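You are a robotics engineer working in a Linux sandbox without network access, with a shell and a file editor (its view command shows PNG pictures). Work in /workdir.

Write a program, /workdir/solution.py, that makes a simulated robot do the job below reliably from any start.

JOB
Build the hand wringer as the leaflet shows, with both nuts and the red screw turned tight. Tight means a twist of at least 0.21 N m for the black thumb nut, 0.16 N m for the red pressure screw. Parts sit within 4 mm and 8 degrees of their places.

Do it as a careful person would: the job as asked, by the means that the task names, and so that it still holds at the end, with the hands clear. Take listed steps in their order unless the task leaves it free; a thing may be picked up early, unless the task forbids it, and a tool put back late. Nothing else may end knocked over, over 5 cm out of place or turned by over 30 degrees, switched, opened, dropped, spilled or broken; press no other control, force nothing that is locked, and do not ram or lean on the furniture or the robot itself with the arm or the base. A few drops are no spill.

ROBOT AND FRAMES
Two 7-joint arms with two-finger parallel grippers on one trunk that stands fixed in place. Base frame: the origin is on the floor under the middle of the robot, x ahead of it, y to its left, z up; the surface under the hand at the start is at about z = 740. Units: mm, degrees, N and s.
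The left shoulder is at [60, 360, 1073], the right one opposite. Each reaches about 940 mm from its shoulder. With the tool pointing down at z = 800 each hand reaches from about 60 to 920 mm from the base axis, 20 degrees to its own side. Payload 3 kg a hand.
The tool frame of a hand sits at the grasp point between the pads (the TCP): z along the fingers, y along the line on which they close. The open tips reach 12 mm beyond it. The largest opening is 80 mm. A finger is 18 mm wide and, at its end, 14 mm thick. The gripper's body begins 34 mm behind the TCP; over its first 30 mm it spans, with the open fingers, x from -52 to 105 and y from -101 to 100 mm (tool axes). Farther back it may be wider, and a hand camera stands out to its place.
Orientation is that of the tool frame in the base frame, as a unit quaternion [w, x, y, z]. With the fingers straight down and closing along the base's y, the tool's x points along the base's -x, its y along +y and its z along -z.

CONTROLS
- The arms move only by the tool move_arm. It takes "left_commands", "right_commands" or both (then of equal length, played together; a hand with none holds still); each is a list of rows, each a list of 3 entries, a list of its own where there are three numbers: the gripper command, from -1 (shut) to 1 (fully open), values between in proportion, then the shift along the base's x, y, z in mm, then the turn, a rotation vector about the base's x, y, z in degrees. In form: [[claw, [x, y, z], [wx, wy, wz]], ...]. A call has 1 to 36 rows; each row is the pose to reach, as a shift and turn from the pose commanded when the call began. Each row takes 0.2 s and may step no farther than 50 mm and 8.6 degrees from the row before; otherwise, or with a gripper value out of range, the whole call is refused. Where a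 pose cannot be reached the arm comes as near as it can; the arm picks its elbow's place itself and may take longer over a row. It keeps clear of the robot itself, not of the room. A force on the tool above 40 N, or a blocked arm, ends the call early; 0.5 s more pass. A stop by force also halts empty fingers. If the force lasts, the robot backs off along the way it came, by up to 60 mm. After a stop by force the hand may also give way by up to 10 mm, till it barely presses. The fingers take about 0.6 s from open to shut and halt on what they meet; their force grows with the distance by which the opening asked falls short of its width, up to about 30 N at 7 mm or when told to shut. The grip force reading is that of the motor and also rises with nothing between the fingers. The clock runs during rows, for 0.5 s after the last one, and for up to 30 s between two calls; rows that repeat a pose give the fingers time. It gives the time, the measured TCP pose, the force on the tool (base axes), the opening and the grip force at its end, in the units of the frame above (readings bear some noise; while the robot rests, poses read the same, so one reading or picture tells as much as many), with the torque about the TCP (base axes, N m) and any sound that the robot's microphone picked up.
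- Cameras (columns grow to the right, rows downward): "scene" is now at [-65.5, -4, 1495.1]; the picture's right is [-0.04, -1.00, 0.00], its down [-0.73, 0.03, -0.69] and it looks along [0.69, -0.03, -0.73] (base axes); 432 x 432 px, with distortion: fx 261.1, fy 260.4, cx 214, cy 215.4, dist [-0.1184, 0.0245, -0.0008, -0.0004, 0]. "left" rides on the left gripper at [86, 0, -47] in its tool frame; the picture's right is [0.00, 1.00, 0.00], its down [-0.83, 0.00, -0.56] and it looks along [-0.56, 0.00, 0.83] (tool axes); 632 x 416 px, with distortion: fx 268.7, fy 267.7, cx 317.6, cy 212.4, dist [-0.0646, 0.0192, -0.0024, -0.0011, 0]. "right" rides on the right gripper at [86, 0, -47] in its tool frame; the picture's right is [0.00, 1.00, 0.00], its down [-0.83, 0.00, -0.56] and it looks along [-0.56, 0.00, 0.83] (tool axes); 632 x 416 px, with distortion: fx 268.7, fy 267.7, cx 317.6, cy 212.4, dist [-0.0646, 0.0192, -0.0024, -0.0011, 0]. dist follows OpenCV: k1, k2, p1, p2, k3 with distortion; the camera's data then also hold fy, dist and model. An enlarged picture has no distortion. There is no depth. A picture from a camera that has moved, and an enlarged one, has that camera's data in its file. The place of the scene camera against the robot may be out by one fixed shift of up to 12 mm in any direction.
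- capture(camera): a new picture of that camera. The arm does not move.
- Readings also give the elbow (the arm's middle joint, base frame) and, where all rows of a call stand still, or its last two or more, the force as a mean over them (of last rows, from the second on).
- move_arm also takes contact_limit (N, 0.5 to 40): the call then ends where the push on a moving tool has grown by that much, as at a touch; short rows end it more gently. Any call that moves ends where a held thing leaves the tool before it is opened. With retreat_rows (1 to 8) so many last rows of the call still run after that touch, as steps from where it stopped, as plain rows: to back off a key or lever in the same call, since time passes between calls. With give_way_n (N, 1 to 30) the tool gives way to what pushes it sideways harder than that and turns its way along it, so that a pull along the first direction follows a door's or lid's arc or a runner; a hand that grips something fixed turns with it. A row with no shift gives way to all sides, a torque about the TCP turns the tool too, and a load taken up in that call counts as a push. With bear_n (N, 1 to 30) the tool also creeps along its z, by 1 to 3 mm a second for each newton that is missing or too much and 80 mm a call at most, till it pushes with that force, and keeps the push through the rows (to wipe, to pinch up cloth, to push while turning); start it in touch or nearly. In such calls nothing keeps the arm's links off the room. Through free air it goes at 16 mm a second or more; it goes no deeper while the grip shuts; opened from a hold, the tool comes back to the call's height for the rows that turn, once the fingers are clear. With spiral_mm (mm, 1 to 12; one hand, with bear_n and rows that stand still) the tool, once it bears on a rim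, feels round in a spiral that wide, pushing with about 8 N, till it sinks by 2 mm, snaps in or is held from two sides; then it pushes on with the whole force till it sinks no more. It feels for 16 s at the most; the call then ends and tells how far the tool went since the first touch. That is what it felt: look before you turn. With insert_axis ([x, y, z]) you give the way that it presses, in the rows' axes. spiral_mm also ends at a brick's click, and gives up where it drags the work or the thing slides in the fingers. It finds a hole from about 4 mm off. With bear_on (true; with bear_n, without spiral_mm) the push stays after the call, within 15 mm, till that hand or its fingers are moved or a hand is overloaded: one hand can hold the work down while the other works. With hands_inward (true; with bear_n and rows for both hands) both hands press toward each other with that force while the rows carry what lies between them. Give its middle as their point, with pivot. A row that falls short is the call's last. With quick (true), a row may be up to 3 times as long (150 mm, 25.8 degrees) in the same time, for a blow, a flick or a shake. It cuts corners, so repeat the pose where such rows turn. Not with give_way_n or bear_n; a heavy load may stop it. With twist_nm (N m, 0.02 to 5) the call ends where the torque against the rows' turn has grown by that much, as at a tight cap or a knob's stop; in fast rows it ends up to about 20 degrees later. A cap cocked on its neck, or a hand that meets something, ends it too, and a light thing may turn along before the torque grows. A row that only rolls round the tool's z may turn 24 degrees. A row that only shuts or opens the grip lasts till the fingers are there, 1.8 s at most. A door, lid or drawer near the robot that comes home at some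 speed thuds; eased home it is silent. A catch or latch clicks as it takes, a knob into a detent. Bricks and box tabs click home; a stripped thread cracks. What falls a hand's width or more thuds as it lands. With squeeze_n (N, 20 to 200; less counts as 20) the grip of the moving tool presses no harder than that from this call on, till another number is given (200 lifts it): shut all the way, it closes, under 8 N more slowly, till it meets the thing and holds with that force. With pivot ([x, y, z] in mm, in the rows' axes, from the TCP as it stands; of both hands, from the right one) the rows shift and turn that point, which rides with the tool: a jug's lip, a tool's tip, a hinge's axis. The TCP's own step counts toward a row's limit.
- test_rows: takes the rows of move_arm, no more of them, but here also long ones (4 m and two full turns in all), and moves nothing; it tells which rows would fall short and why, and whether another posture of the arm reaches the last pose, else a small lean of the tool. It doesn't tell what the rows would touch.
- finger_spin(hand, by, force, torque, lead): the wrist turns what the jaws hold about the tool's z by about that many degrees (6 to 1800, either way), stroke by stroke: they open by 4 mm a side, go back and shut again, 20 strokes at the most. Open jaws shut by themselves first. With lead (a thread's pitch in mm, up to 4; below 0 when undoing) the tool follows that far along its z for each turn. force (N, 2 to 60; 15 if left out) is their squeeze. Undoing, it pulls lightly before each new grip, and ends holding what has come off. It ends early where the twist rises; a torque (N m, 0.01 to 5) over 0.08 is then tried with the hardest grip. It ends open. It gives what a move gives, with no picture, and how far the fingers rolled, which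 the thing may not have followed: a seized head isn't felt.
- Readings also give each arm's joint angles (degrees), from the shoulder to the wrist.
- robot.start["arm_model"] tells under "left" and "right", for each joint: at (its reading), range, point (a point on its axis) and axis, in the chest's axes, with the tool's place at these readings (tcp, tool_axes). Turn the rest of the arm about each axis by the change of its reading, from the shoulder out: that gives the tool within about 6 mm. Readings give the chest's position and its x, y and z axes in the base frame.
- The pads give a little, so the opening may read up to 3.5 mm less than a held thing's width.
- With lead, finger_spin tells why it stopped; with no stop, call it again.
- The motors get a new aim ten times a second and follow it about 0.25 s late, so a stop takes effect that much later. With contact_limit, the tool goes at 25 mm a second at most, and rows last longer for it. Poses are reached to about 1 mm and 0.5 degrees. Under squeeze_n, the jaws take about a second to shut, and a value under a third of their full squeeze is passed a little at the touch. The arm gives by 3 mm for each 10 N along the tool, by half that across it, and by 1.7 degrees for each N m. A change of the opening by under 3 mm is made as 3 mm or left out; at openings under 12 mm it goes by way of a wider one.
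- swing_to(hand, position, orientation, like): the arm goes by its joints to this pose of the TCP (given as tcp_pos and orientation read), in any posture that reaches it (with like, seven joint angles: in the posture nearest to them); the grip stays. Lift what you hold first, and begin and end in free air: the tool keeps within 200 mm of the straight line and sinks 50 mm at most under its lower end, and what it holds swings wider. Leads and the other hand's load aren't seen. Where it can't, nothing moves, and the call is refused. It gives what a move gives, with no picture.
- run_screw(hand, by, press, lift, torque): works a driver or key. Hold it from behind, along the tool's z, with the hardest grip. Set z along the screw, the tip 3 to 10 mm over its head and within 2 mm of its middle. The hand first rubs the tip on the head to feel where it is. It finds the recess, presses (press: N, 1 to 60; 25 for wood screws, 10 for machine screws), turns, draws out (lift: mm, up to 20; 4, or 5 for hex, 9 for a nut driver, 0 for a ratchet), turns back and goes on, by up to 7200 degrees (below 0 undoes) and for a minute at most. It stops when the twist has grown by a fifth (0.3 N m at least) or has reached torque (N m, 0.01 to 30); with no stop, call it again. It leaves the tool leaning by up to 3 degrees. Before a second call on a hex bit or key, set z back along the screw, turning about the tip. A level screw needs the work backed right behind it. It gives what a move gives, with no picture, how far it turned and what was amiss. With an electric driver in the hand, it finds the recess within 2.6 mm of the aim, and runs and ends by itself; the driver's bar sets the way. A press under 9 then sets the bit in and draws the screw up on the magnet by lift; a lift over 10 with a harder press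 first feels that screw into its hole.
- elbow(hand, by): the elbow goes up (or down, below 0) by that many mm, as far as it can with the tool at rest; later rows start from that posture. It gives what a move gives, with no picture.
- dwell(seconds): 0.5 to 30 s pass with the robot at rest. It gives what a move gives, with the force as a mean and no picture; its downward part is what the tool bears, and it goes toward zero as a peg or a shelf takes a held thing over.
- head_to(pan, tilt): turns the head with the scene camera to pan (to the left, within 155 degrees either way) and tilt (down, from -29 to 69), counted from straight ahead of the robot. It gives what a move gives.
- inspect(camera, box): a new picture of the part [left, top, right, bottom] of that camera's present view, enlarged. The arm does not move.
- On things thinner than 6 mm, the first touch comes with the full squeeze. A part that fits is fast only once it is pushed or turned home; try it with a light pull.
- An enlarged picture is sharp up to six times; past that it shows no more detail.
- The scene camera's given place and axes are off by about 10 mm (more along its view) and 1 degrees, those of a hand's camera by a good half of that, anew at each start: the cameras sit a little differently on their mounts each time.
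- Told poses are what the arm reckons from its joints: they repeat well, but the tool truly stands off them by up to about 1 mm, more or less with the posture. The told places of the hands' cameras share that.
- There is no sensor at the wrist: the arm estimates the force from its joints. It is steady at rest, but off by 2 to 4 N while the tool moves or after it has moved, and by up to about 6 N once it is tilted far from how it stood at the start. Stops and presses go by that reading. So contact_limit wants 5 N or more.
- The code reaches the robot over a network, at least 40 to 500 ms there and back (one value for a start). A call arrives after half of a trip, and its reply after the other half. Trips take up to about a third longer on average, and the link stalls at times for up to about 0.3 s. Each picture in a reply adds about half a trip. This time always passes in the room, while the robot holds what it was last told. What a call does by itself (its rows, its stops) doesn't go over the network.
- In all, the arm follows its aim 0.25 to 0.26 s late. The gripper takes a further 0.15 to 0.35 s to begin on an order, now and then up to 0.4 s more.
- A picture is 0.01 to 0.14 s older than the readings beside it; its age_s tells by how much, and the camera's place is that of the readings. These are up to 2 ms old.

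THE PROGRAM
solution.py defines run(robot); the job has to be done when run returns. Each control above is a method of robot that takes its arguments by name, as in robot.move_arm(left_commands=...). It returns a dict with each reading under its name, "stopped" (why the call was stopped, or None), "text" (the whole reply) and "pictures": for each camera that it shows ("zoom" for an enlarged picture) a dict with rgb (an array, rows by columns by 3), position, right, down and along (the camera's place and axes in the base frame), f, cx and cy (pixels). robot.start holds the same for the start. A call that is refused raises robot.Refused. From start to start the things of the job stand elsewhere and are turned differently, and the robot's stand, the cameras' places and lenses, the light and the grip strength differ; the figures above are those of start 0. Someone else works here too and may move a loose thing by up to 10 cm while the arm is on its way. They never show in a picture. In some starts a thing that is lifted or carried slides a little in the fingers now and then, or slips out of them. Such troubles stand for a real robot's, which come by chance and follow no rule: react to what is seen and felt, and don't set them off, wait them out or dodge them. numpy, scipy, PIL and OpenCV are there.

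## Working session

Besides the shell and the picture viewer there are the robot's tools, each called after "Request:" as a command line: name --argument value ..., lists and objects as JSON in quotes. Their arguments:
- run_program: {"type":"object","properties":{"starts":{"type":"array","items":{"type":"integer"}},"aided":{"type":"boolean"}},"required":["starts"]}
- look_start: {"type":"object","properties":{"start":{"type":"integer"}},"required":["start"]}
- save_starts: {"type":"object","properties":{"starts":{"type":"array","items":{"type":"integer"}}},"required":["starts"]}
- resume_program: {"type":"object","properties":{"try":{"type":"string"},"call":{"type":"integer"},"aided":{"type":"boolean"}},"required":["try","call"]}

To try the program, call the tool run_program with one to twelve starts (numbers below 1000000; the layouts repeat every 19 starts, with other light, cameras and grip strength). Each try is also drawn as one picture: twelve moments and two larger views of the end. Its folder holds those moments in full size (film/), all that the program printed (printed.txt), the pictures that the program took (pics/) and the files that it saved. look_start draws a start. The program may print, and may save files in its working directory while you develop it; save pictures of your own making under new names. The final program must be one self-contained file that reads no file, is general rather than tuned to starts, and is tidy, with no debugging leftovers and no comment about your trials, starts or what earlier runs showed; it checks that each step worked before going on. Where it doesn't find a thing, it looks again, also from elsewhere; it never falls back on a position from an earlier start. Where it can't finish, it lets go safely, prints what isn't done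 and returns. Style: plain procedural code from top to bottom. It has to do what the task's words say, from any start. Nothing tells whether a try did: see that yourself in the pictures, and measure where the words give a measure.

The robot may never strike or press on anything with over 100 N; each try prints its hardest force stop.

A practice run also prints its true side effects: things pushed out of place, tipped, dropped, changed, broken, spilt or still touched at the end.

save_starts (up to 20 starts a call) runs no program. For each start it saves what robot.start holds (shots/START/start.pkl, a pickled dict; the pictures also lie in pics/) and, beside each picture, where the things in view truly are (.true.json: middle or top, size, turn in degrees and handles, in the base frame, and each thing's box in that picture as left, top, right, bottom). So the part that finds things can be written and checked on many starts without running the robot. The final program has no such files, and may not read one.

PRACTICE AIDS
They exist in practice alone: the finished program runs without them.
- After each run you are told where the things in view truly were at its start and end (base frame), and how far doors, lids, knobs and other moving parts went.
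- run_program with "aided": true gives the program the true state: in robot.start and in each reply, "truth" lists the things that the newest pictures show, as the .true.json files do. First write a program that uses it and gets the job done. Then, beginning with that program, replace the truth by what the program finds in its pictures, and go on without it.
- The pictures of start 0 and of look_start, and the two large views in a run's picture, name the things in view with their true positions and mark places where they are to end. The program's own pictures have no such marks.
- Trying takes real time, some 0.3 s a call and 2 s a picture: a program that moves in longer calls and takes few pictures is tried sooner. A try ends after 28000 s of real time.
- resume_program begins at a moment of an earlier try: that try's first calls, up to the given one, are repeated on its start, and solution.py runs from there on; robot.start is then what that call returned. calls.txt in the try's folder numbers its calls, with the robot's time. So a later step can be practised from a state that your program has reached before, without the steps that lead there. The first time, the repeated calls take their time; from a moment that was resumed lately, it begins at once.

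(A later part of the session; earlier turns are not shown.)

```bash
cd /workdir; cat src/j_handle.py
```

```text
# ---------------------------------------------------------------- handling a part

HOVER = 55
SLIPS = ([turn(a * Y) for a in (0, 12, -12, 25, -25, 45, -45)]
         + [shift(x, 0, z) for x, z in ((0, 8), (9, 0), (-9, 0), (18, 0), (-18, 0))])
NUDGES = [(0, 0), (0, 0), (0.8, 0), (-0.8, 0), (0, 0.8), (0, -0.8), (0, 0)]
SPIRAL = [0.65 * np.sqrt(k) * np.array([np.cos(2.4 * k), np.sin(2.4 * k)]) for k in range(14)]


def above(tool):
    """The pose from which the tool comes down with the fingers passing on both sides of a part."""
    return shift(*HOVER * unit(Z - tool[:3, 1] * tool[2, 1])) @ tool


def let_go(job, arm, opening):
    """Opens the fingers and draws back. Empty fingers stay shut until they are clear, so that they fling nothing."""
    arm.held = None
    if arm.gap > 2:
        set_fingers(job, arm, opening)
    slide(job, arm, above(arm.tool), 9)
    arm.opening = 80


def still_there(job, arm, part):
    """Checks from just above that a part has not been moved, and corrects its place a little. A doubt is dropped
    if the part has since been found again at the same spot."""
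    picture = photograph(job, arm.camera, corners(part), 12)
    trial = Record(shape=part.shape, pose=part.pose)
    sliding = freedom([trial], (3, 3, 0.02, 0.01, 0.01, 2), shift(*middle(part)))
    fit([picture], [trial], known(job, part), [sliding], NEAR)
    # A long part that has been pushed lengthwise still matches along its sides.
    enough = SURE / 2 if part.small or part.seat is not None else SURE + 0.15
    if support([picture], trial, known(job, part)) > enough and norm(middle(trial) - middle(part)) < 5:
        part.pose = trial.pose
        return True
    earlier, part.doubted = part.doubted, middle(part)
    return norm(part.doubted - earlier) < 2.5


def grasp(job, part, move):
    """Comes down on a part and closes the fingers; tells whether it is held."""
    arm, grip = move.arm, move.grip
    arm.opening = grip.opening
    if travel(job, arm, above(part.pose @ move.same @ grip.start), HOVER) and still_there(job, arm, part):
        tool = part.pose @ move.same @ grip.start
        feel(job, arm, tool, via=between(arm, arm.tool, above(tool), 5))
        if norm(arm.tool[:3, 3] - tool[:3, 3]) < 3:
            set_fingers(job, arm, 0)
            if abs(arm.gap - grip.width) < 4:
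                arm.held, arm.hold, arm.width, arm.seen = part, inverse(grip.pose), arm.gap, None
                return True
        arm.balked.append(tool)
        let_go(job, arm, grip.opening)
    arm.opening = 80
    return False


def lift(job, arm):
    """Lifts the held part, first drawing it aside if something hangs over it; tells whether it came free."""
    part, rises = arm.held, np.outer((8, 16, 24, 32), Z)

    def blocked(*steps):
        trials = [Record(shape=part.shape, pose=shift(*step) @ arm.tool @ arm.hold) for step in steps]
        return max(overlap(trial, known(job, part), 1) for trial in trials)

    if blocked(*rises) > blocked(Z) + 0.04:
        ways = [apply(spin, (22, 0, 1)) for spin in ALL_ROUND]
        tools = np.array([shift(*way) @ arm.tool for way in ways])
        stances = stance_cost(terrain(job, part), arm, tools, arm.gap).clip(0, 30)
        feel(job, arm, tools[np.argmin(stances + [200 * blocked(way / 2, way, *way + rises) for way in ways])])
    start = arm.tool
    if slide(job, arm, above(start), 5, contact_limit=18):
        return True
    if holding(arm):
        feel(job, arm, start)
        arm.balked.append(start)
    return False


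def measure(job, arm, host):
    """Finds how the held part sits against its host, with the hand's and the head's camera; tells whether it could.
    How it sits in the fingers is worked out at first sight, and again when it no longer looks the same."""
    part, pose = arm.held, arm.held.pose
    others = known(job, part)
    region = np.vstack([corners(part), corners(part) - 14 * Z])
    near, far = pictures = [photograph(job, arm.camera, region, 12), photograph(job, job.scene, region, 25)]
    part.pose = pose if arm.seen is None else near.pose @ arm.seen

    def cameras():
        # From over the threads too little of the frame is in sight to tell the hand's height.
        spread = (0.8, 0.8, 0.1 if part.pitch else 0.8, 0.1, 0.1, 0.1)
        return [freedom([near, part], spread, shift(*arm.tool[:3, 3])), freedom([far], (1.5, 0.1))]

    def in_hand(share):
        return [freedom([part], np.multiply((4, 0.3, 4, 0.2, 5, 0.2), share), arm.tool),
                freedom([part], np.multiply(part.spread, share / 12))]

    fit(pictures, [host] + [part] * (arm.seen is not None), [part] + others, cameras(), (5, 3, 2, 1.5))
    start = part.pose
    results = [(0 if arm.seen is None else support(pictures, part, others) + 0.2, start)]
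    for slip in SLIPS:
        part.pose = arm.tool @ slip @ inverse(arm.tool) @ start
        fit(pictures, [part], others, in_hand(1), (9, 6, 4, 2.5, 1.5))
        results.append((support(pictures, part, others) + 0.1 * (slip is SLIPS[0]), part.pose))
        if best_of(results)[0] > 0.75:
            break
    part.pose = best_of(results)[1]
    if part.pose is not start:
        fit(pictures, [part, host], [part] + others, in_hand(0.5) + cameras(), (3, 2, 1.5, 1, 1))
    if max(support(pictures, part, others), support([near], part, others)) < SURE - 0.15:
        part.pose = pose
        return False
    arm.hold, arm.seen = inverse(arm.tool) @ part.pose, inverse(near.pose) @ part.pose
    return True


def line_up(job, arm, goal, host):
    """Brings the held part to a goal in free air, by sight; tells whether it is still held and seen."""
    part = arm.held
    ends = np.outer((1, -1), Y) * part.shape.high[1]
    for _ in range(3):
        if not (holding(arm) and measure(job, arm, host)):
            return False
        target = nearest(part, goal)
        if np.abs((apply(target, ends) - apply(part.pose, ends)) * (1, 1, 0.25)).max() < 0.4:
            break
        feel(job, arm, target @ inverse(arm.hold))
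    return True


def reachable_seat(job, arm, seat):
    """The seat, tilted as little as it takes to leave room for the hand as it now holds the part; or None."""
    part = arm.held
    foot = apply(seat, part.shape.middle) - Z * part.shape.middle[2]
    seats = [turn_about(foot, share * part.cant * arm.tool[:3, 1]) @ seat for share in (0, 0.5, -0.5, 1, -1)]
    tools = np.array([shift(z=part.drop + 2.5) @ nearest(part, pose) @ inverse(arm.hold) for pose in seats])
    able = np.isfinite(stance_cost(terrain(job, part), arm, tools))
    return seats[able.argmax()] if able.any() else None


def insert(job, arm, seat, host):
    """Takes the held part down to its seat, stage by stage; tells whether it got there."""
    part = arm.held
    heights = part.stages + [part.drop - 1]
    arrived = travel(job, arm, shift(z=heights[0] + 30) @ seat @ inverse(arm.hold))
    if not (arrived and holding(arm) and measure(job, arm, host)):
        return False
    seat = reachable_seat(job, arm, seat)
    if seat is None:
        return False
    feel(job, arm, shift(z=heights[0]) @ nearest(part, seat) @ inverse(arm.hold), 5)
    stage, nudges = 0, list(SPIRAL if part.pitch else NUDGES)
    while nudges and line_up(job, arm, shift(*nudges[0], heights[stage]) @ seat, host):
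        feel(job, arm, shift(*nudges[0], heights[stage + 1]) @ nearest(part, seat) @ inverse(arm.hold))
        through = misfit(part, shift(z=heights[stage + 1]) @ seat)[0] < 4
        if through and stage + 2 < len(heights):
            stage += 1
            continue
        if through and holding(arm) and measure(job, arm, host):
            ends = np.outer((1, -1), Y) * part.shape.high[1]
            if (apply(part.pose, ends) - apply(nearest(part, seat), ends))[:, 2].max() < part.drop + 3:
                return True
        nudges.pop(0)
        slide(job, arm, shift(z=heights[stage] + nearest(part, seat)[2, 3] - part.pose[2, 3]) @ arm.tool, 5)
    return False


def put_down(job, arm):
    """Sets the held part on a free patch of the board or back where it was easy to take, and lets go."""
    part, over = arm.held, False
    goals, costs = resting_places(job, part)
    costs = costs.clip(0, 30)
    for _ in range(7):
        if not holding(arm):
            break
        tools = goals @ inverse(arm.hold)
        stances = stance_cost(terrain(job, part), arm, tools, arm.gap + 8)
        turns = norm(turn_vector(tools @ inverse(arm.tool)), axis=1)
        ways = norm((tools - arm.tool)[:, :2, 3], axis=1) / 15 + turns / 8
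        best = np.argmin(costs + stances.clip(0, 35) + over * ways)
        if over and ways[best] < 3.5:
            feel(job, arm, shift(z=-1) @ tools[best], via=between(arm, arm.tool, shift(z=24) @ tools[best], 5))
            if norm((arm.tool - tools[best])[:3, 3]) < 12:
                break
            costs[best], over = costs[best] + 15, False
        else:
            over = travel(job, arm, shift(z=45) @ tools[best]) and holding(arm)
            if over:
                measure(job, arm, job.board)
    else:
        if holding(arm):
            feel(job, arm, shift(z=job.board.pose[2, 3] - corners(part)[:, 2].min()) @ arm.tool, 5)
    lost = not holding(arm)
    let_go(job, arm, arm.width + 14)
    if lost:
        part.pose = None


def turn_over(job, part, move):
    """Takes a long part by one end, stands it on the other and lays it down the other way up."""
    arm, standing = move.arm, move.goal @ move.grip.pose
    if not grasp(job, part, move):
        return
    if not lift(job, arm):
        let_go(job, arm, move.grip.opening)
    elif travel(job, arm, shift(z=40) @ standing, 40) and holding(arm):
        feel(job, arm, standing)
        drive(job, arm, between(arm, arm.tool, standing, 3) + list(standing @ move.arc), contact_limit=25)
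        let_go(job, arm, move.grip.opening)
        part.pose = move.place
    else:
        put_down(job, arm)


def twist_borne(job, arm, enough):
    """Grips what lies between the fingers, winds it on in small steps until it resists enough, and lets go.
    Gives the twist that it bore: the change in the wrist's moment as the fingers open, which has no bias."""
    start = arm.tool
    set_fingers(job, arm, 0)
    slack = arm.moment
    for _ in range(8):
        drive(job, arm, [arm.tool @ turn(roll * Z) for roll in (2, 4)])
        if dot(slack - arm.moment, start[:3, 2]) > enough:
            break
    wound = arm.moment
    set_fingers(job, arm, arm.width + 14)
    borne = dot(arm.moment - wound, start[:3, 2])
    slide(job, arm, start, 3)
    return borne


def tighten(job, arm, goal):
    """Spins the held part down its thread and lets go; tells whether it has borne more than the twist asked for,
    going by the mean of two readings."""
    part, arm.held = arm.held, None
    start, lowest = arm.tool, (goal @ inverse(arm.hold))[2, 3] + 1
    turns, borne, tight = 0, 0, False
    while not tight and turns < (part.drop + 8) / part.pitch + 2:
        if borne < part.aim / 2:
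            reply = order(job, 'finger_spin', hand=arm.name, by=720, lead=part.pitch, force=25, torque=part.aim)
            turns += max(reply['fingers rolled'] / 360, 1)
            set_fingers(job, arm, arm.width + 14)
        else:
            turns += 0.5
        slide(job, arm, shift(z=max(lowest - start[2, 3], -turns * part.pitch)) @ start, 3)
        earlier, borne = borne, twist_borne(job, arm, 1.2 * part.aim)
        tight = (earlier + borne) / 2 >= part.torque + 0.04
    let_go(job, arm, arm.width + 16)
    part.pose = nearest(part, goal)
    return tight


def coaxial(job, arm):
    """Whether the held part can be spun just as it is held."""
    off_axis = norm(inverse(arm.hold)[:2, 3])
    return (angle(arm.tool[:3, 2], -Z) < 3 and off_axis < 1.5
            and np.isfinite(spin_cost(terrain(job, arm.held), arm, arm.tool[None])[0]))


def install(job, part, seat):
    """Works on one part until it is seen in its seat and, if it has a thread, has been felt tight."""
    host = next((other for other in job.parts if other.name == part.host), job.frame)
    tight, awkward, misses = not part.pitch, 11, 0
    for _ in range(20):
        locate(job, part)
        goal = host.pose @ (seat if host is job.frame else inverse(host.seat) @ seat)
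        move = plan_turnover(job, part) if part.overturned else None
        if move is not None:
            turn_over(job, part, move)
            continue
        if tight and seated(part, goal):
            break
        off_thread, tilt = misfit(part, shift(z=part.drop / 2) @ goal)
        if part.pitch and off_thread < part.drop / 2 + 4 and tilt < 15:
            part.pose = turn_about(middle(part), swing(part.pose[:3, 2], Z)) @ part.pose
            move = plan_spin(job, part)
            tight = move is not None and grasp(job, part, move) and tighten(job, move.arm, goal)
            continue
        move = direct = None if part.overturned else plan_seating(job, part, goal)
        if direct is None or direct.cost > awkward:
            move = plan_regrip(job, part) or direct
        if move is None and tight and seated(part, goal, 1.2):
            break
        if move is None or not grasp(job, part, move):
            misses += 1
            if misses % 4 == 3:
                look_afresh(job, part)
            continue
        if move is direct and not part.homes:
            part.homes = [part.pose @ same for same in part.alike]
        arm = move.arm
        lifted = lift(job, arm)
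        if lifted and move is direct and insert(job, arm, shift(z=-part.drop) @ move.goal, host):
            if part.pitch and coaxial(job, arm):
                tight = tighten(job, arm, goal)
            else:
                let_go(job, arm, arm.width + part.release)
                part.pose = part.pose if part.pitch else goal
        elif not holding(arm):
            let_go(job, arm, arm.width)
            part.pose = None
        elif lifted:
            put_down(job, arm)
            awkward += 4
        else:
            let_go(job, arm, move.grip.opening)
    else:
        raise Unfinished(f'the {part.name} would not go into its place')
    part.seat = seat
    rest_on_seat(job, part)


def hang_crank(job, tolerance):
    """Turns the crank roller, by its body or by its handle, until the crank is seen to hang straight down;
    tells whether it does."""
    roller = next(part for part in job.parts if part.name == 'crank roller')
    for _ in range(6):
        if not find_crank(job, roller):
            break
        if angle(roller.pose[:3, 2], Z) < tolerance:
            return True
        wanted = roller.pose[:3, 1] * dot(roller.pose[:3, 1], swing(roller.pose[:3, 2], Z))
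        goals = np.array([turn_about(roller.pose[:3, 3], share * wanted) @ roller.pose for share in (1, 0.5)])
        move = plan(job, roller, roller.grips + CRANK_GRIPS, goals, lambda *_: np.array([0, 5]), 0)
        if move is None:
            break
        change = move.goal @ inverse(roller.pose)
        if grasp(job, roller, move):
            feel(job, move.arm, change @ move.arm.tool, 1)
            let_go(job, move.arm, move.grip.opening)
    return False


def run(robot):
    job, hanging = set_up(robot), False
    try:
        get_to_know(job)
        for sort in job.kit:
            for seat in sort.seats:
                spare = [part for part in job.parts if part.name == sort.name and part.seat is None]
                install(job, min(spare, key=lambda part: np.inf if part.pose is None else -abs(part.pose[2, 2])), seat)
            if sort.name == 'crank roller':
                hang_crank(job, 15)
            if sort.name == 'thumb nut':
                hang_crank(job, 4.5)
        hanging = hang_crank(job, 6.5)
    except (Unfinished, robot.Refused) as trouble:
        print('Stopped:', trouble)
    for arm in job.arms if job.frame.pose is not None else ():
        with suppress(Unfinished, robot.Refused):
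            if arm.held is not None:
                put_down(job, arm)
            travel(job, arm, arm.park)
    missing = [part.name for part in job.parts if part.grips and part.seat is None]
    missing += [] if hanging else ['turning the crank straight down']
    print('Not done: ' + ', '.join(missing) if missing else 'The wringer is built.')
```

```bash
cd /workdir; cat src/e_motion.py; sed -n 240,295p runs/046_start468/log.txt | cut -c1-260
```

```text
# ---------------------------------------------------------------- reach and clearance

DOWN = turn(180 * Y)
MARGINS = (1.5, 3, 6, 11, 18)
TOUCH = 7


class Unfinished(Exception):
    """The job cannot go on."""


def forearm_poses(arm, wrist, forearm, hinge):
    poses = np.tile(np.eye(4), (len(wrist), 1, 1))
    poses[:, :3] = np.stack([-forearm, -arm.side * hinge, arm.side * np.cross(forearm, hinge), wrist], axis=2)
    return poses


def posture(arm, tools):
    """For a stack of tool poses, with the elbow up: the forearm's poses and the strain, infinite if out of reach."""
    along = tools[:, :3, 2]
    flange = tools[:, :3, 3] - 207 * along
    forearm = unit(flange - arm.shoulder)
    for _ in range(6):
        ahead = forearm + 0.18 * unit(flange - arm.shoulder)
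        ahead = unit(ahead - along * dot(ahead, along)[:, None])
        wrist = flange - 88 * ahead
        span, line = norm(wrist - arm.shoulder, axis=1), unit(wrist - arm.shoulder)
        bend = np.arccos(np.clip((span ** 2 + 392.8 ** 2 - 326.6 ** 2) / (2 * 392.8 * span), -1, 1)) + np.radians(12.1)
        forearm = np.cos(bend)[:, None] * line - np.sin(bend)[:, None] * unit(Z - line * line[:, 2:])
    hinge = np.cross(ahead, along)
    roll = np.degrees(np.arctan2(-arm.side * dot(tools[:, :3, 0], hinge), -dot(tools[:, :3, 0], ahead)))
    roll = (roll + 225) % 360 - 225
    lean = angle(hinge, np.cross(Z, line))
    strain = (span - 660).clip(0) / 30 + np.abs(roll + 45) / 400 + lean / 60 + (lean - 60).clip(0) / 5
    able = (span > 250) & (span < 704) & (roll > -200) & (roll < 108) & (lean < 100) & (dot(forearm, ahead) > 0.1)
    return forearm_poses(arm, wrist, forearm, hinge), np.where(able, strain, np.inf)


def forearm_now(arm):
    """The forearm's pose as the readings show it."""
    link = arm.tool @ turn(arm.side * arm.joints[6] * Z)
    wrist, hinge = apply(link, (88, 0, -207)), link[:3, 1]
    forearm = apply(turn(12.1 * unit(np.cross(arm.elbow - arm.shoulder, wrist - arm.elbow))), wrist - arm.elbow)
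    return forearm_poses(arm, wrist[None], unit(forearm - hinge * dot(forearm, hinge))[None], hinge[None])[0]


def hand_bodies(tool, opening):
    fingers = [Record(shape=FINGER, pose=tool @ turn(a * Z) @ shift(y=opening / 2)) for a in (0, 180)]
    return fingers + [Record(shape=PALM, pose=tool)]


def known(job, *without):
    return [body for body in job.bodies if body.pose is not None and not any(body is other for other in without)]


def terrain(job, *without):
    """Height maps of the table with all things on it, 1 mm to a cell, widened by each of the margins,
    and how far ahead the hand may go without coming near the wall."""
    origin = job.board.pose[:2, 3] - (550, 800)
    heights = np.full((1600, 1100), job.board.pose[2, 3] - BOARD_HEIGHT, np.float32)
    for body in known(job, *without):
        pose = shift(*-origin) @ body.pose
        for piece in body.shape.solids:
            points, planes = apply(pose, piece.corners), piece.planes @ inverse(pose)
            cells = points[:, :2].round().clip(0, (1099, 1599)).astype(np.int32)
            low, size = cells.min(0), np.ptp(cells, axis=0) + 1
            footprint = cv2.fillConvexPoly(np.zeros(size[::-1], np.uint8), cv2.convexHull(cells - low), 1)
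            cells, roof = np.argwhere(footprint.T) + low, planes[planes[:, 2] > 0.05]
            tops = (-(cells @ roof[:, :2].T + roof[:, 3]) / roof[:, 2]).min(1).clip(None, points[:, 2].max())
            heights[cells[:, 1], cells[:, 0]] = np.maximum(heights[cells[:, 1], cells[:, 0]], tops)
    discs = [cv2.getStructuringElement(cv2.MORPH_ELLIPSE, (2 * int(margin) + 1,) * 2) for margin in MARGINS]
    maps = np.dstack([cv2.dilate(heights, disc) for disc in discs])
    return Record(origin=origin, maps=maps, farthest=job.board.pose[0, 3] + 290)


def headroom(land, poses, points):
    """For each pose and each margin: how far the lowest of the points stays above the height map."""
    world = np.float32(poses[:, :3, :3]) @ np.float32(points.T) + np.float32(poses[:, :3, 3:])
    column = (world[:, 0] - land.origin[0] + 0.5).astype(int).clip(0, land.maps.shape[1] - 1)
    row = (world[:, 1] - land.origin[1] + 0.5).astype(int).clip(0, land.maps.shape[0] - 1)
    return (world[:, 2, :, None] - land.maps[row, column]).min(1)


def stance_cost(land, arm, tools, *openings):
    """How awkward each tool pose is for the arm; infinite if out of reach or in collision. The fingers are
    checked at each of the openings."""
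    forearms, cost = posture(arm, tools)
    tilt, ahead = angle(tools[:, :3, 2], -Z), tools[:, 0, 3] - 200 * tools[:, 0, 2].clip(None, 0)
    cost = np.where((tilt < 72) & (ahead < land.farthest), cost + tilt / 25, np.inf)
    for pose in arm.balked:
        cost += 5 * np.exp(-norm((tools - pose) / (0.6, 0.6, 0.6, 150), axis=(1, 2)) ** 2)
    able = np.flatnonzero(np.isfinite(cost))
    for some in np.array_split(able, len(able) // 300 + 1):
        clear = headroom(land, tools[some], PALM_SKIN)[:, 1:] > MARGINS[1:]
        clear &= headroom(land, forearms[some], FOREARM_SKIN)[:, [-2, -2, -1, -1]] > 8
        for side, opening in product((0, 180), openings):
            fingers = tools[some] @ turn(side * Z)
            fingers[:, :3, 3] += fingers[:, :3, 1] * np.resize(opening, len(tools))[some, None] / 2
            clear &= headroom(land, fingers, FINGER_SKIN)[:, :-1] > 1
        cost[some] += np.array([np.inf, 4, 1.5, 0.4, 0])[clear.sum(1)]
    return cost


def between(arm, start, goal, step):
    """Tool poses from start to goal, turning the way round that the wrist allows."""
    ends = []
    for pose in (start, goal):
        lean = swing(-Z, pose[:3, 2])
        yaw = arm.side * turn_vector(turn(-lean) @ pose @ DOWN)[2]
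        ends.append(np.r_[pose[:3, 3], lean, arm.side * ((yaw + 245) % 360 - 245)])
    change = ends[1] - ends[0]
    count = int(max(norm(change[:3]) / step, (norm(change[3:6]) + abs(change[6])) / 8)) + 1
    stops = [ends[0] + change * k / count for k in range(1, count + 1)]
    return [shift(*stop[:3]) @ turn(stop[3:6]) @ turn(stop[6] * Z) @ DOWN for stop in stops]


def route(land, arm, goal):
    """Tool poses up, across and down towards the goal, as far as they are clear in any posture of the arm;
    None if there is no way."""
    fingers = [apply(turn(a * Z) @ shift(y=y), FINGER.corners) for a in (0, 180) for y in (10, 40)]
    points, step, clearance = np.vstack([PALM_SKIN, SWEEP_SKIN, *fingers]), 45, 14
    if arm.held is not None:
        points, step, clearance = np.vstack([points, apply(arm.hold, skin(arm.held.shape, 12))]), 30, 28
    low = shift(z=max(0, 14 - headroom(land, goal[None], points)[0, -1])) @ goal
    for height in np.arange(max(min(arm.tool[2, 3], low[2, 3]), land.maps[0, 0, 0] + 105), 1200, 12):
        a, b = (shift(z=max(0, height - pose[2, 3])) @ pose for pose in (arm.tool, low))
        if headroom(land, np.array([a] + between(arm, a, b, 18)), points)[:, -1].min() > clearance:
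            legs = [(c, d) for c, d in ((arm.tool, a), (a, b), (b, low)) if not np.allclose(c, d)]
            return [pose for c, d in legs for pose in between(arm, c, d, step) + [d]] + [low]
    return None


# ---------------------------------------------------------------- moving

def read(job, reply):
    for arm in job.arms:
        if arm.name + '_tcp_pos' in reply:
            arm.tool = shift(*reply[arm.name + '_tcp_pos'])
            arm.tool[:3, :3] = Rotation.from_quat(np.roll(reply[arm.name + '_orientation'], -1)).as_matrix()
            arm.gap, arm.moment = reply[arm.name + '_opening'], np.array(reply[arm.name + '_moment'])
            arm.joints, arm.elbow = np.array(reply[arm.name + '_joint angles']), np.array(reply[arm.name + '_elbow'])
            if arm.held is not None:
                arm.held.pose = arm.tool @ arm.hold


def order(job, control, **arguments):
    reply = getattr(job.robot, control)(**arguments)
    read(job, reply)
    return reply


def drive(job, arm, poses, **options):
    """Takes the tool through the poses; tells whether it got through without a stop."""
    for first in range(0, len(poses), 20):
        some = poses[first:first + 20]
        rows = [[float(arm.opening) / 40 - 1, (pose[:3, 3] - arm.tool[:3, 3]).tolist(),
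                 turn_vector(pose @ inverse(arm.tool)).tolist()] for pose in some]
        try:
            reply = order(job, 'move_arm', **{arm.name + '_commands': rows}, **options)
        except job.robot.Refused:
            return False
        short = inverse(some[-1]) @ arm.tool
        if reply['stopped'] or norm(short[:3, 3]) > 8 or norm(turn_vector(short)) > 4:
            return False
    return True


def slide(job, arm, goal, step, **options):
    return drive(job, arm, between(arm, arm.tool, goal, step), **options)


def feel(job, arm, goal, step=3, via=()):
    """Moves slowly and stops at a touch; tells whether it got there."""
    poses = [arm.tool, *via]
    return drive(job, arm, poses[1:] + between(arm, poses[-1], goal, step), contact_limit=TOUCH)


def set_fingers(job, arm, opening):
    arm.opening = min(opening, 80)
    drive(job, arm, [arm.tool], squeeze_n=150)


def holding(arm):
    return arm.gap > arm.width - 7


def has_room(land, arm, goal):
    """Whether the forearm, as it stands now, stays clear when the tool goes down to the goal."""
    pose = shift(*goal[:3, 3] - arm.tool[:3, 3]) @ forearm_now(arm)
    return headroom(land, pose[None], FOREARM_SKIN)[0, 2] > 2


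def unwind(job, arm):
    """Lifts the hand over everything and swings the arm back into its usual posture."""
    slide(job, arm, shift(z=max(0, 1170 - arm.tool[2, 3])) @ arm.tool, 25)
    if arm.tool[2, 3] > 1030:
        with suppress(job.robot.Refused):
            order(job, 'swing_to', hand=arm.name, position=[540, 330 * arm.side, 1180], orientation=[0, 0, 1, 0],
                  like=arm.usual_joints)


def travel(job, arm, goal, further=0):
    """Takes the tool over everything to a goal in free air, with the other arm out of the way; tells whether
    it got there with room to go down so much further."""
    other = job.arms[arm is job.arms[0]]
    if goal is not arm.park and norm(other.tool[:3, 3] - other.park[:3, 3]) > 100:
        travel(job, other, other.park)
    land = terrain(job, arm.held)
    for again in (False, True):
        if again or abs(arm.joints[2]) > 75 or abs(arm.joints[4]) > 110:
            unwind(job, arm)
        poses = route(land, arm, goal)
        if poses is None or not drive(job, arm, poses):
            if arm.held is not None and not holding(arm):
                return False
            continue
        if abs(dot(arm.elbow - arm.shoulder, unit(np.cross(forearm_now(arm)[:3, 3] - arm.shoulder, Z)))) > 20:
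            with suppress(job.robot.Refused):
                order(job, 'elbow', hand=arm.name, by=200)
        if has_room(land, arm, shift(z=-further) @ goal):
            if norm(goal[:3, 3] - arm.tool[:3, 3]) < 3 or feel(job, arm, goal, 10):
                return True
            break
    arm.balked.append(goal)
    return False


# ---------------------------------------------------------------- taking pictures

def photograph(job, camera, points, border=15):
    """An enlarged picture of the points with a border (mm) round them."""
    lens = camera.lens
    carrier = np.eye(4) if camera.arm is None else camera.arm.tool
    local = apply(inverse(carrier @ camera.place @ camera.mount), points)
    flat = (local[:, :2] / local[:, 2:].clip(40)).clip(-1.4, 1.4)
    square = dot(flat, flat)[:, None]
    distortion = 1 + lens['dist'][0] * square + lens['dist'][1] * square ** 2
    pixels = flat * distortion * lens['f'] + (lens['cx'], lens['cy'])
    size = np.array(lens['rgb'].shape[1::-1])
    border = border * lens['f'] / local[:, 2:].clip(40)
    low, high = (pixels - border).min(0).clip(0, size), (pixels + border).max(0).clip(0, size)
    half = size * max(((high - low) / size).max(), 1 / 6) / 2
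    centre = ((low + high) / 2).clip(half, size - half)
    window = np.r_[centre - half, centre + half].round().astype(int).tolist()
    data = order(job, 'inspect', camera=camera.name, box=window)['pictures']['zoom']
    hands = [body for arm in job.arms for body in hand_bodies(arm.tool, arm.gap)]
    forearms = [Record(shape=FOREARM, pose=forearm_now(arm)) for arm in job.arms]
    return make_picture(data, camera.mount, camera.gain, hands + forearms)


def viewpoint(arm, target, distance, heading, slant):
    """The tool pose that points the hand camera at a target, along a heading and so far off the vertical."""
    place = arm.camera.place
    pose = turn(heading * Z) @ turn((angle(place[:3, 2], Z) - slant) * Y) @ DOWN
    return shift(*(target - apply(pose @ place, distance * Z))) @ pose


def rough_gain(rgb):
    """Gains that give the bright part of a picture, which is the table, its slightly cool grey."""
    pixels = rgb[rgb.max(2) < 250].astype(np.float32)
    bright = pixels[pixels.sum(1) >= np.percentile(pixels.sum(1), 70)]
    return np.insert(np.exp((-0.025, 0.055) - np.median(hue(bright), axis=0)), 1, 1)


def balance_white(job, camera, pictures):
    """Sets the camera's gains so that the board shows its known blue."""
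    spots = apply(job.frame.pose, list(product(range(-110, 111, 8), range(-430, 431, 8), [0])))
    spots = [(picture, project(picture, spots)) for picture in pictures]
    hues = np.vstack([hue(sample(picture.rgb, at[None])[0][in_picture(picture, at)]) for picture, at in spots])
    wanted = found = 0.9 * HUES[BLUE, :2]
    for width in (0.12, 0.1, 0.06, 0.04, 0.03):
        found = np.average(hues, axis=0, weights=np.exp(-dot(hues - found, hues - found) / width ** 2) + 1e-12)
    gain = np.float32(np.insert(np.exp((wanted - found) / 0.9), 1, 1))
    camera.gain = camera.gain * gain
    for picture in pictures:
        for level in picture.levels:
            level *= gain


1388.4 #715 grasp True 26.9 [  91.2 -368.5    0.6   -0.1    0.1   -1.3] 0.62
1395.5 #719   measure True [ -21.3 -126.8  256.4   -0.1   -1.   105.2] tool in part [-0.2  0.8 15.4  0.4  0.4 -0. ] 1.0 0.4
1398.3 #722   measure True [ -23.4 -128.1  226.8    0.5   -0.1  105.3] tool in part [-0.  -0.4 15.3  0.6  0.5 -0.2] 0.96 0.2
1399.8 #725   measure True [ -21.8 -127.2  227.1   -0.4   -0.   105.3] tool in part [-0.   0.4 15.5  0.5  0.6 -0.2] 0.97 0.2
1401.2 #728   measure True [ -22.8 -127.2  227.2    0.1    0.3  105.3] tool in part [ 0.   0.2 15.3  0.6  0.5 -0.1] 0.96 0.3
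1403.5 #729     move_arm right [492.6, -177.2, 980.2] F [0.4, 2.2, -0.3] o 26.9  stopped in row 4 (right hand): the force on the tool changed by as much as was asked; the commanded pose now lies on the row's line, as far along as t
1403.5 #731   measure True [ -22.5 -127.8  217.3    0.2    0.1  105.4] tool in part [ 0.2  0.3 15.4  0.4  0.6 -0.1] 0.9 0.3
1403.5 #731 insert True 26.9
1445.5 #732     finger_spin right [492.8, -178.0, 977.4] F [1.2, 0.3, 0.3] o 41.7 720.0 
1464.7 #746   borne 0.04 -0.03 -82.5 978.8
1506.2 #747     finger_spin right [492.9, -178.4, 976.8] F [-1.5, 0.7, -1.3] o 41.7 720.0 
1525.7 #761   borne 0.04 -0.12 -82.8 975.8
1569.9 #762     finger_spin right [471.8, -187.1, 970.0] F [-0.2, 0.4, -1.1] o 0.0 540.0 the grip shut on nothing
1573.4 #764     move_arm right [483.2, -195.4, 970.9] F [-1.2, -4.9, -0.6] o 40.6  stopped in row 9 (right hand): the force on the tool passed its limit at 45 N (the readings are from after the stop); the commanded pose is now the me
1574.8 #765     move_arm right [485.1, -199.2, 971.4] F [5.2, -16.6, -1.1] o 0.0  
1575.8 #766     move_arm right [484.4, -198.6, 971.5] F [0.4, -15.5, -0.6] o 0.0  
1576.9 #767     move_arm right [483.6, -197.8, 971.6] F [0.2, -11.9, -2.1] o 0.0  
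1577.9 #768     move_arm right [482.9, -197.3, 971.7] F [-0.2, -10.4, 0.0] o 0.0  
1579.9 #770     move_arm right [481.9, -196.2, 971.4] F [-4.0, -8.7, 0.7] o 0.0  
1581.0 #771     move_arm right [481.5, -195.9, 971.4] F [-9.0, -6.8, 0.1] o 0.0  
1582.0 #772     move_arm right [481.2, -195.7, 971.6] F [-8.4, -8.8, 0.0] o 0.0  
1583.0 #773     move_arm right [481.1, -195.6, 971.6] F [-10.0, -7.6, -0.6] o 0.0  
1587.1 #775   borne 0.03 -0.29 -52.3 971.7
1589.8 #776     finger_spin right [486.5, -199.4, 971.7] F [-0.1, -0.7, -2.9] o 0.0 0.0 the jaws are shut, and hold nothing
1593.0 #778     move_arm right [491.6, -201.7, 975.0] F [-0.4, -1.2, -1.1] o 41.0  stopped in row 7 (right hand): the force on the tool passed its limit at 49 N (the readings are from after the stop); the commanded pose is now the me
1605.7 #789   borne 0.03 -0.1 -71.6 975.0
1608.1 #790     finger_spin right [493.7, -200.6, 975.0] F [0.0, 0.6, -1.4] o 0.0 0.0 the jaws are shut, and hold nothing
1612.8 #793     move_arm right [495.1, -177.1, 974.7] F [8.9, 2.7, -1.7] o 27.3  
1613.8 #794     move_arm right [495.0, -177.0, 974.7] F [10.4, 0.1, -1.5] o 27.3  
1614.8 #795     move_arm right [495.0, -177.0, 974.7] F [9.6, 3.6, -1.8] o 27.3  
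1615.8 #796     move_arm right [495.0, -177.0, 974.6] F [10.5, 2.3, -1.6] o 27.3  
1616.9 #797     move_arm right [495.0, -177.0, 974.6] F [10.6, 3.3, -0.9] o 26.9  
1617.9 #798     move_arm right [495.0, -177.0, 974.6] F [9.3, 3.6, -0.3] o 26.9  
1618.9 #799     move_arm right [495.0, -177.0, 974.6] F [9.8, 0.5, -1.2] o 26.9  
1619.9 #800     move_arm right [495.0, -177.0, 974.6] F [9.1, 0.9, -2.0] o 26.9  
1621.0 #801     move_arm right [495.0, -177.1, 974.6] F [10.7, 1.2, -1.2] o 26.9  
1624.2 #803   borne 0.01 -0.09 -82.2 975.6
1639.3 #804     finger_spin right [495.1, -177.4, 975.1] F [-0.6, -0.6, -0.1] o 42.9 87.0 the twist at the wrist rose to the torque asked for
1646.5 #810     move_arm right [494.7, -175.0, 974.7] F [6.9, 5.9, -1.0] o 26.9  
1648.6 #812     move_arm right [495.0, -175.1, 974.8] F [8.1, 5.5, -2.1] o 26.9  
1649.6 #813     move_arm right [495.1, -175.9, 974.7] F [9.3, 6.3, -2.2] o 26.9  
1650.7 #814     move_arm right [495.1, -176.8, 975.1] F [8.8, 2.1, -1.6] o 27.3  
1654.9 #817   borne 0.26 -0.12 -82.9 974.2
1659.0 #821     move_arm right [494.4, -175.7, 975.4] F [8.2, 4.9, -0.9] o 27.3  
1662.2 #824     move_arm right [494.8, -175.6, 975.7] F [7.9, 5.4, -1.6] o 26.9  
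1665.1 #826   borne 0.36 -0.12 -81.8 974.9
1668.4 #828 tighten True
1677.0 #833     elbow right [2.6, -23.3, 25.0, 143.9, 2.6, 50.1, 44.7] 
1677.0 #834 look thumb nut True [ -21.4 -128.   212.    -0.     0.1  108.4] 0.79 2.7
1677.0 #834 DONE thumb nut [1.2 0.1]
1686.5 #838 find crank True [ 0.8 -0.  78.2 -0.2 -6.3  0.3] 3.0
1686.5 #838 plan crank roller right 20.5 w 17.6 31.6 pick [   8.9 -197.7   28.6   33.5  -12.5   84.1] put [   3.3 -197.8   28.1   38.    -7.5   81.9] 0.3
1700.5 #843 grasp True 17.9 [ 0.6 -0.3 78.2 -0.2 -6.3  0.4] 0.63
1713.2 #850 find crank True [ 0.3  0.1 78.2 -0.1 -5.9  0.3] 3.0
1713.2 #850 plan crank roller right 20.5 w 17.6 31.6 pick [   8.1 -197.5   28.1   33.8  -12.3   83.9] put [   2.8 -197.5   27.7   38.1   -7.6   81.9] 0.3
1730.3 #856 grasp True 17.9 [ 0.9  0.1 78.2 -0.1 -5.9  0.2] 0.64
```

```bash
cd /workdir; ls runs/046_start468/ ; grep -n -E "^ *(73[0-9]|74[0-9]|76[0-9])\b" runs/046_start468/calls.txt | cut -c1-300 | head -50; cat dev/hook.py | head -120
```

```text
calls.txt
film
film.png
log.txt
pics
printed.txt
rec.pkl
snaps.pkl
solution.py
730:730 1403.6 s inspect
731:731 1403.8 s inspect
732:732 1445.5 s finger_spin
733:733 1446.3 s move_arm
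734:734 1450.9 s move_arm
735:735 1452.1 s move_arm
736:736 1453.9 s move_arm
737:737 1454.9 s move_arm
738:738 1455.9 s move_arm
739:739 1456.9 s move_arm
740:740 1457.9 s move_arm
741:741 1459.0 s move_arm
742:742 1460.0 s move_arm
743:743 1461.0 s move_arm
744:744 1462.0 s move_arm
745:745 1463.1 s move_arm
746:746 1464.7 s move_arm
747:747 1506.2 s finger_spin
748:748 1507.0 s move_arm
749:749 1511.7 s move_arm
760:760 1524.0 s move_arm
761:761 1525.7 s move_arm
762:762 1569.9 s finger_spin
763:763 1571.1 s move_arm
764:764 1573.4 s move_arm
765:765 1574.8 s move_arm
766:766 1575.8 s move_arm
767:767 1576.9 s move_arm
768:768 1577.9 s move_arm
769:769 1578.9 s move_arm

# ---- development hooks (not part of the final program)
import pickle as _pk, time as _time, traceback as _tb, io as _io
np.set_printoptions(precision=2,suppress=True,linewidth=200)
_J={}
def log(*a):
    with open(_J.get('logfile','log.txt'),'a') as f: print('%6.1f #%d'%(_J.get('t',0),_J.get('n',0)),*a,file=f)
def vec(T): return None if T is None else np.r_[T[:3,3],turn_vector(T)].round(2)
class _Rec:
    def __init__(s,r):
        s.r=r; s.start=r.start; s.Refused=r.Refused; s.f=None
        if not _J.get('replay'): s.f=_J['rec']=_io.BytesIO(); s.dump('start',{},r.start)
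    def dump(s,n,k,r):
        if s.f is None: return
        r=dict(r); r['pictures']={c:dict(p,rgb=cv2.imencode('.png',p['rgb'],[cv2.IMWRITE_PNG_COMPRESSION,1])[1] if n=='start' else None) for c,p in r.get('pictures',{}).items()}
        _pk.dump((n,k,r),s.f); s.f.flush()
    def __getattr__(s,n):
        def f(**k):
            if _J.get('t',0)>3600: raise RuntimeError('time cap')
            r=getattr(s.r,n)(**k); s.dump(n,k,r); _J['n']=_J.get('n',0)+1; _J['t']=r.get('time_s',_J.get('t',0))
            if 'truth' in r: _J['truth']=r['truth']
            if 'leant' in r.get('text',''): log('LEANT',n,[l for l in r['text'].split('\n') if 'leant' in l]); print('LEANT',_J['n'])
            if n in('elbow','swing_to'): log('   ',n,k['hand'],r[k['hand']+'_joint angles'],r['stopped'] or '')
            if n in('move_arm','finger_spin'):
                h=k.get('hand') or ('left' if 'left_commands' in k else 'right')
                if r['stopped'] or n=='finger_spin' or norm(r[h+'_contact_force'])>9: log('   ',n,h,r[h+'_tcp_pos'],'F',r[h+'_contact_force'],'o',r[h+'_opening'],r.get('fingers rolled',''),(r['stopped'] or '')[:150])
            return r
        return f
def _wrap(name,after):
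    if name not in globals(): return
    g=globals()[name]
    def f(*a,**k):
        t=_time.process_time(); r=g(*a,**k); _J['dt']=round(_time.process_time()-t,1); after(r,*a,**k); return r
    globals()[name]=f
def rel(T): return None if T is None else vec(inverse(_J['job'].frame.pose)@T).round(1)
_wrap('set_up',lambda r,*a:_J.update(job=r))
_wrap('find_frame',lambda r,job:log('frame',vec(job.frame.pose),job.scene.gain,_J['dt']))
_wrap('calibrate',lambda r,job,v:log('calibrated',vec(job.frame.pose),*[(vec(a.camera.mount),a.camera.gain) for a in job.arms],_J['dt']))
_wrap('calibrate_scene',lambda r,job:log('scene',vec(job.scene.mount),_J['dt']))
_wrap('travel',lambda r,job,arm,goal,*a,**k:r or log('TRAVEL FAILED',arm.name,vec(goal),vec(arm.tool)))
#MORE
_run=run
def run(robot):
    try: _run(_Rec(robot))
    except EOFError: raise
    except Exception: log(_tb.format_exc()); print(_tb.format_exc()[-600:])
    log('end cpu',_time.process_time())
    _save()
    if 'rec' in _J:
        with open('rec.pkl','wb') as f: f.write(_J['rec'].getvalue())
```

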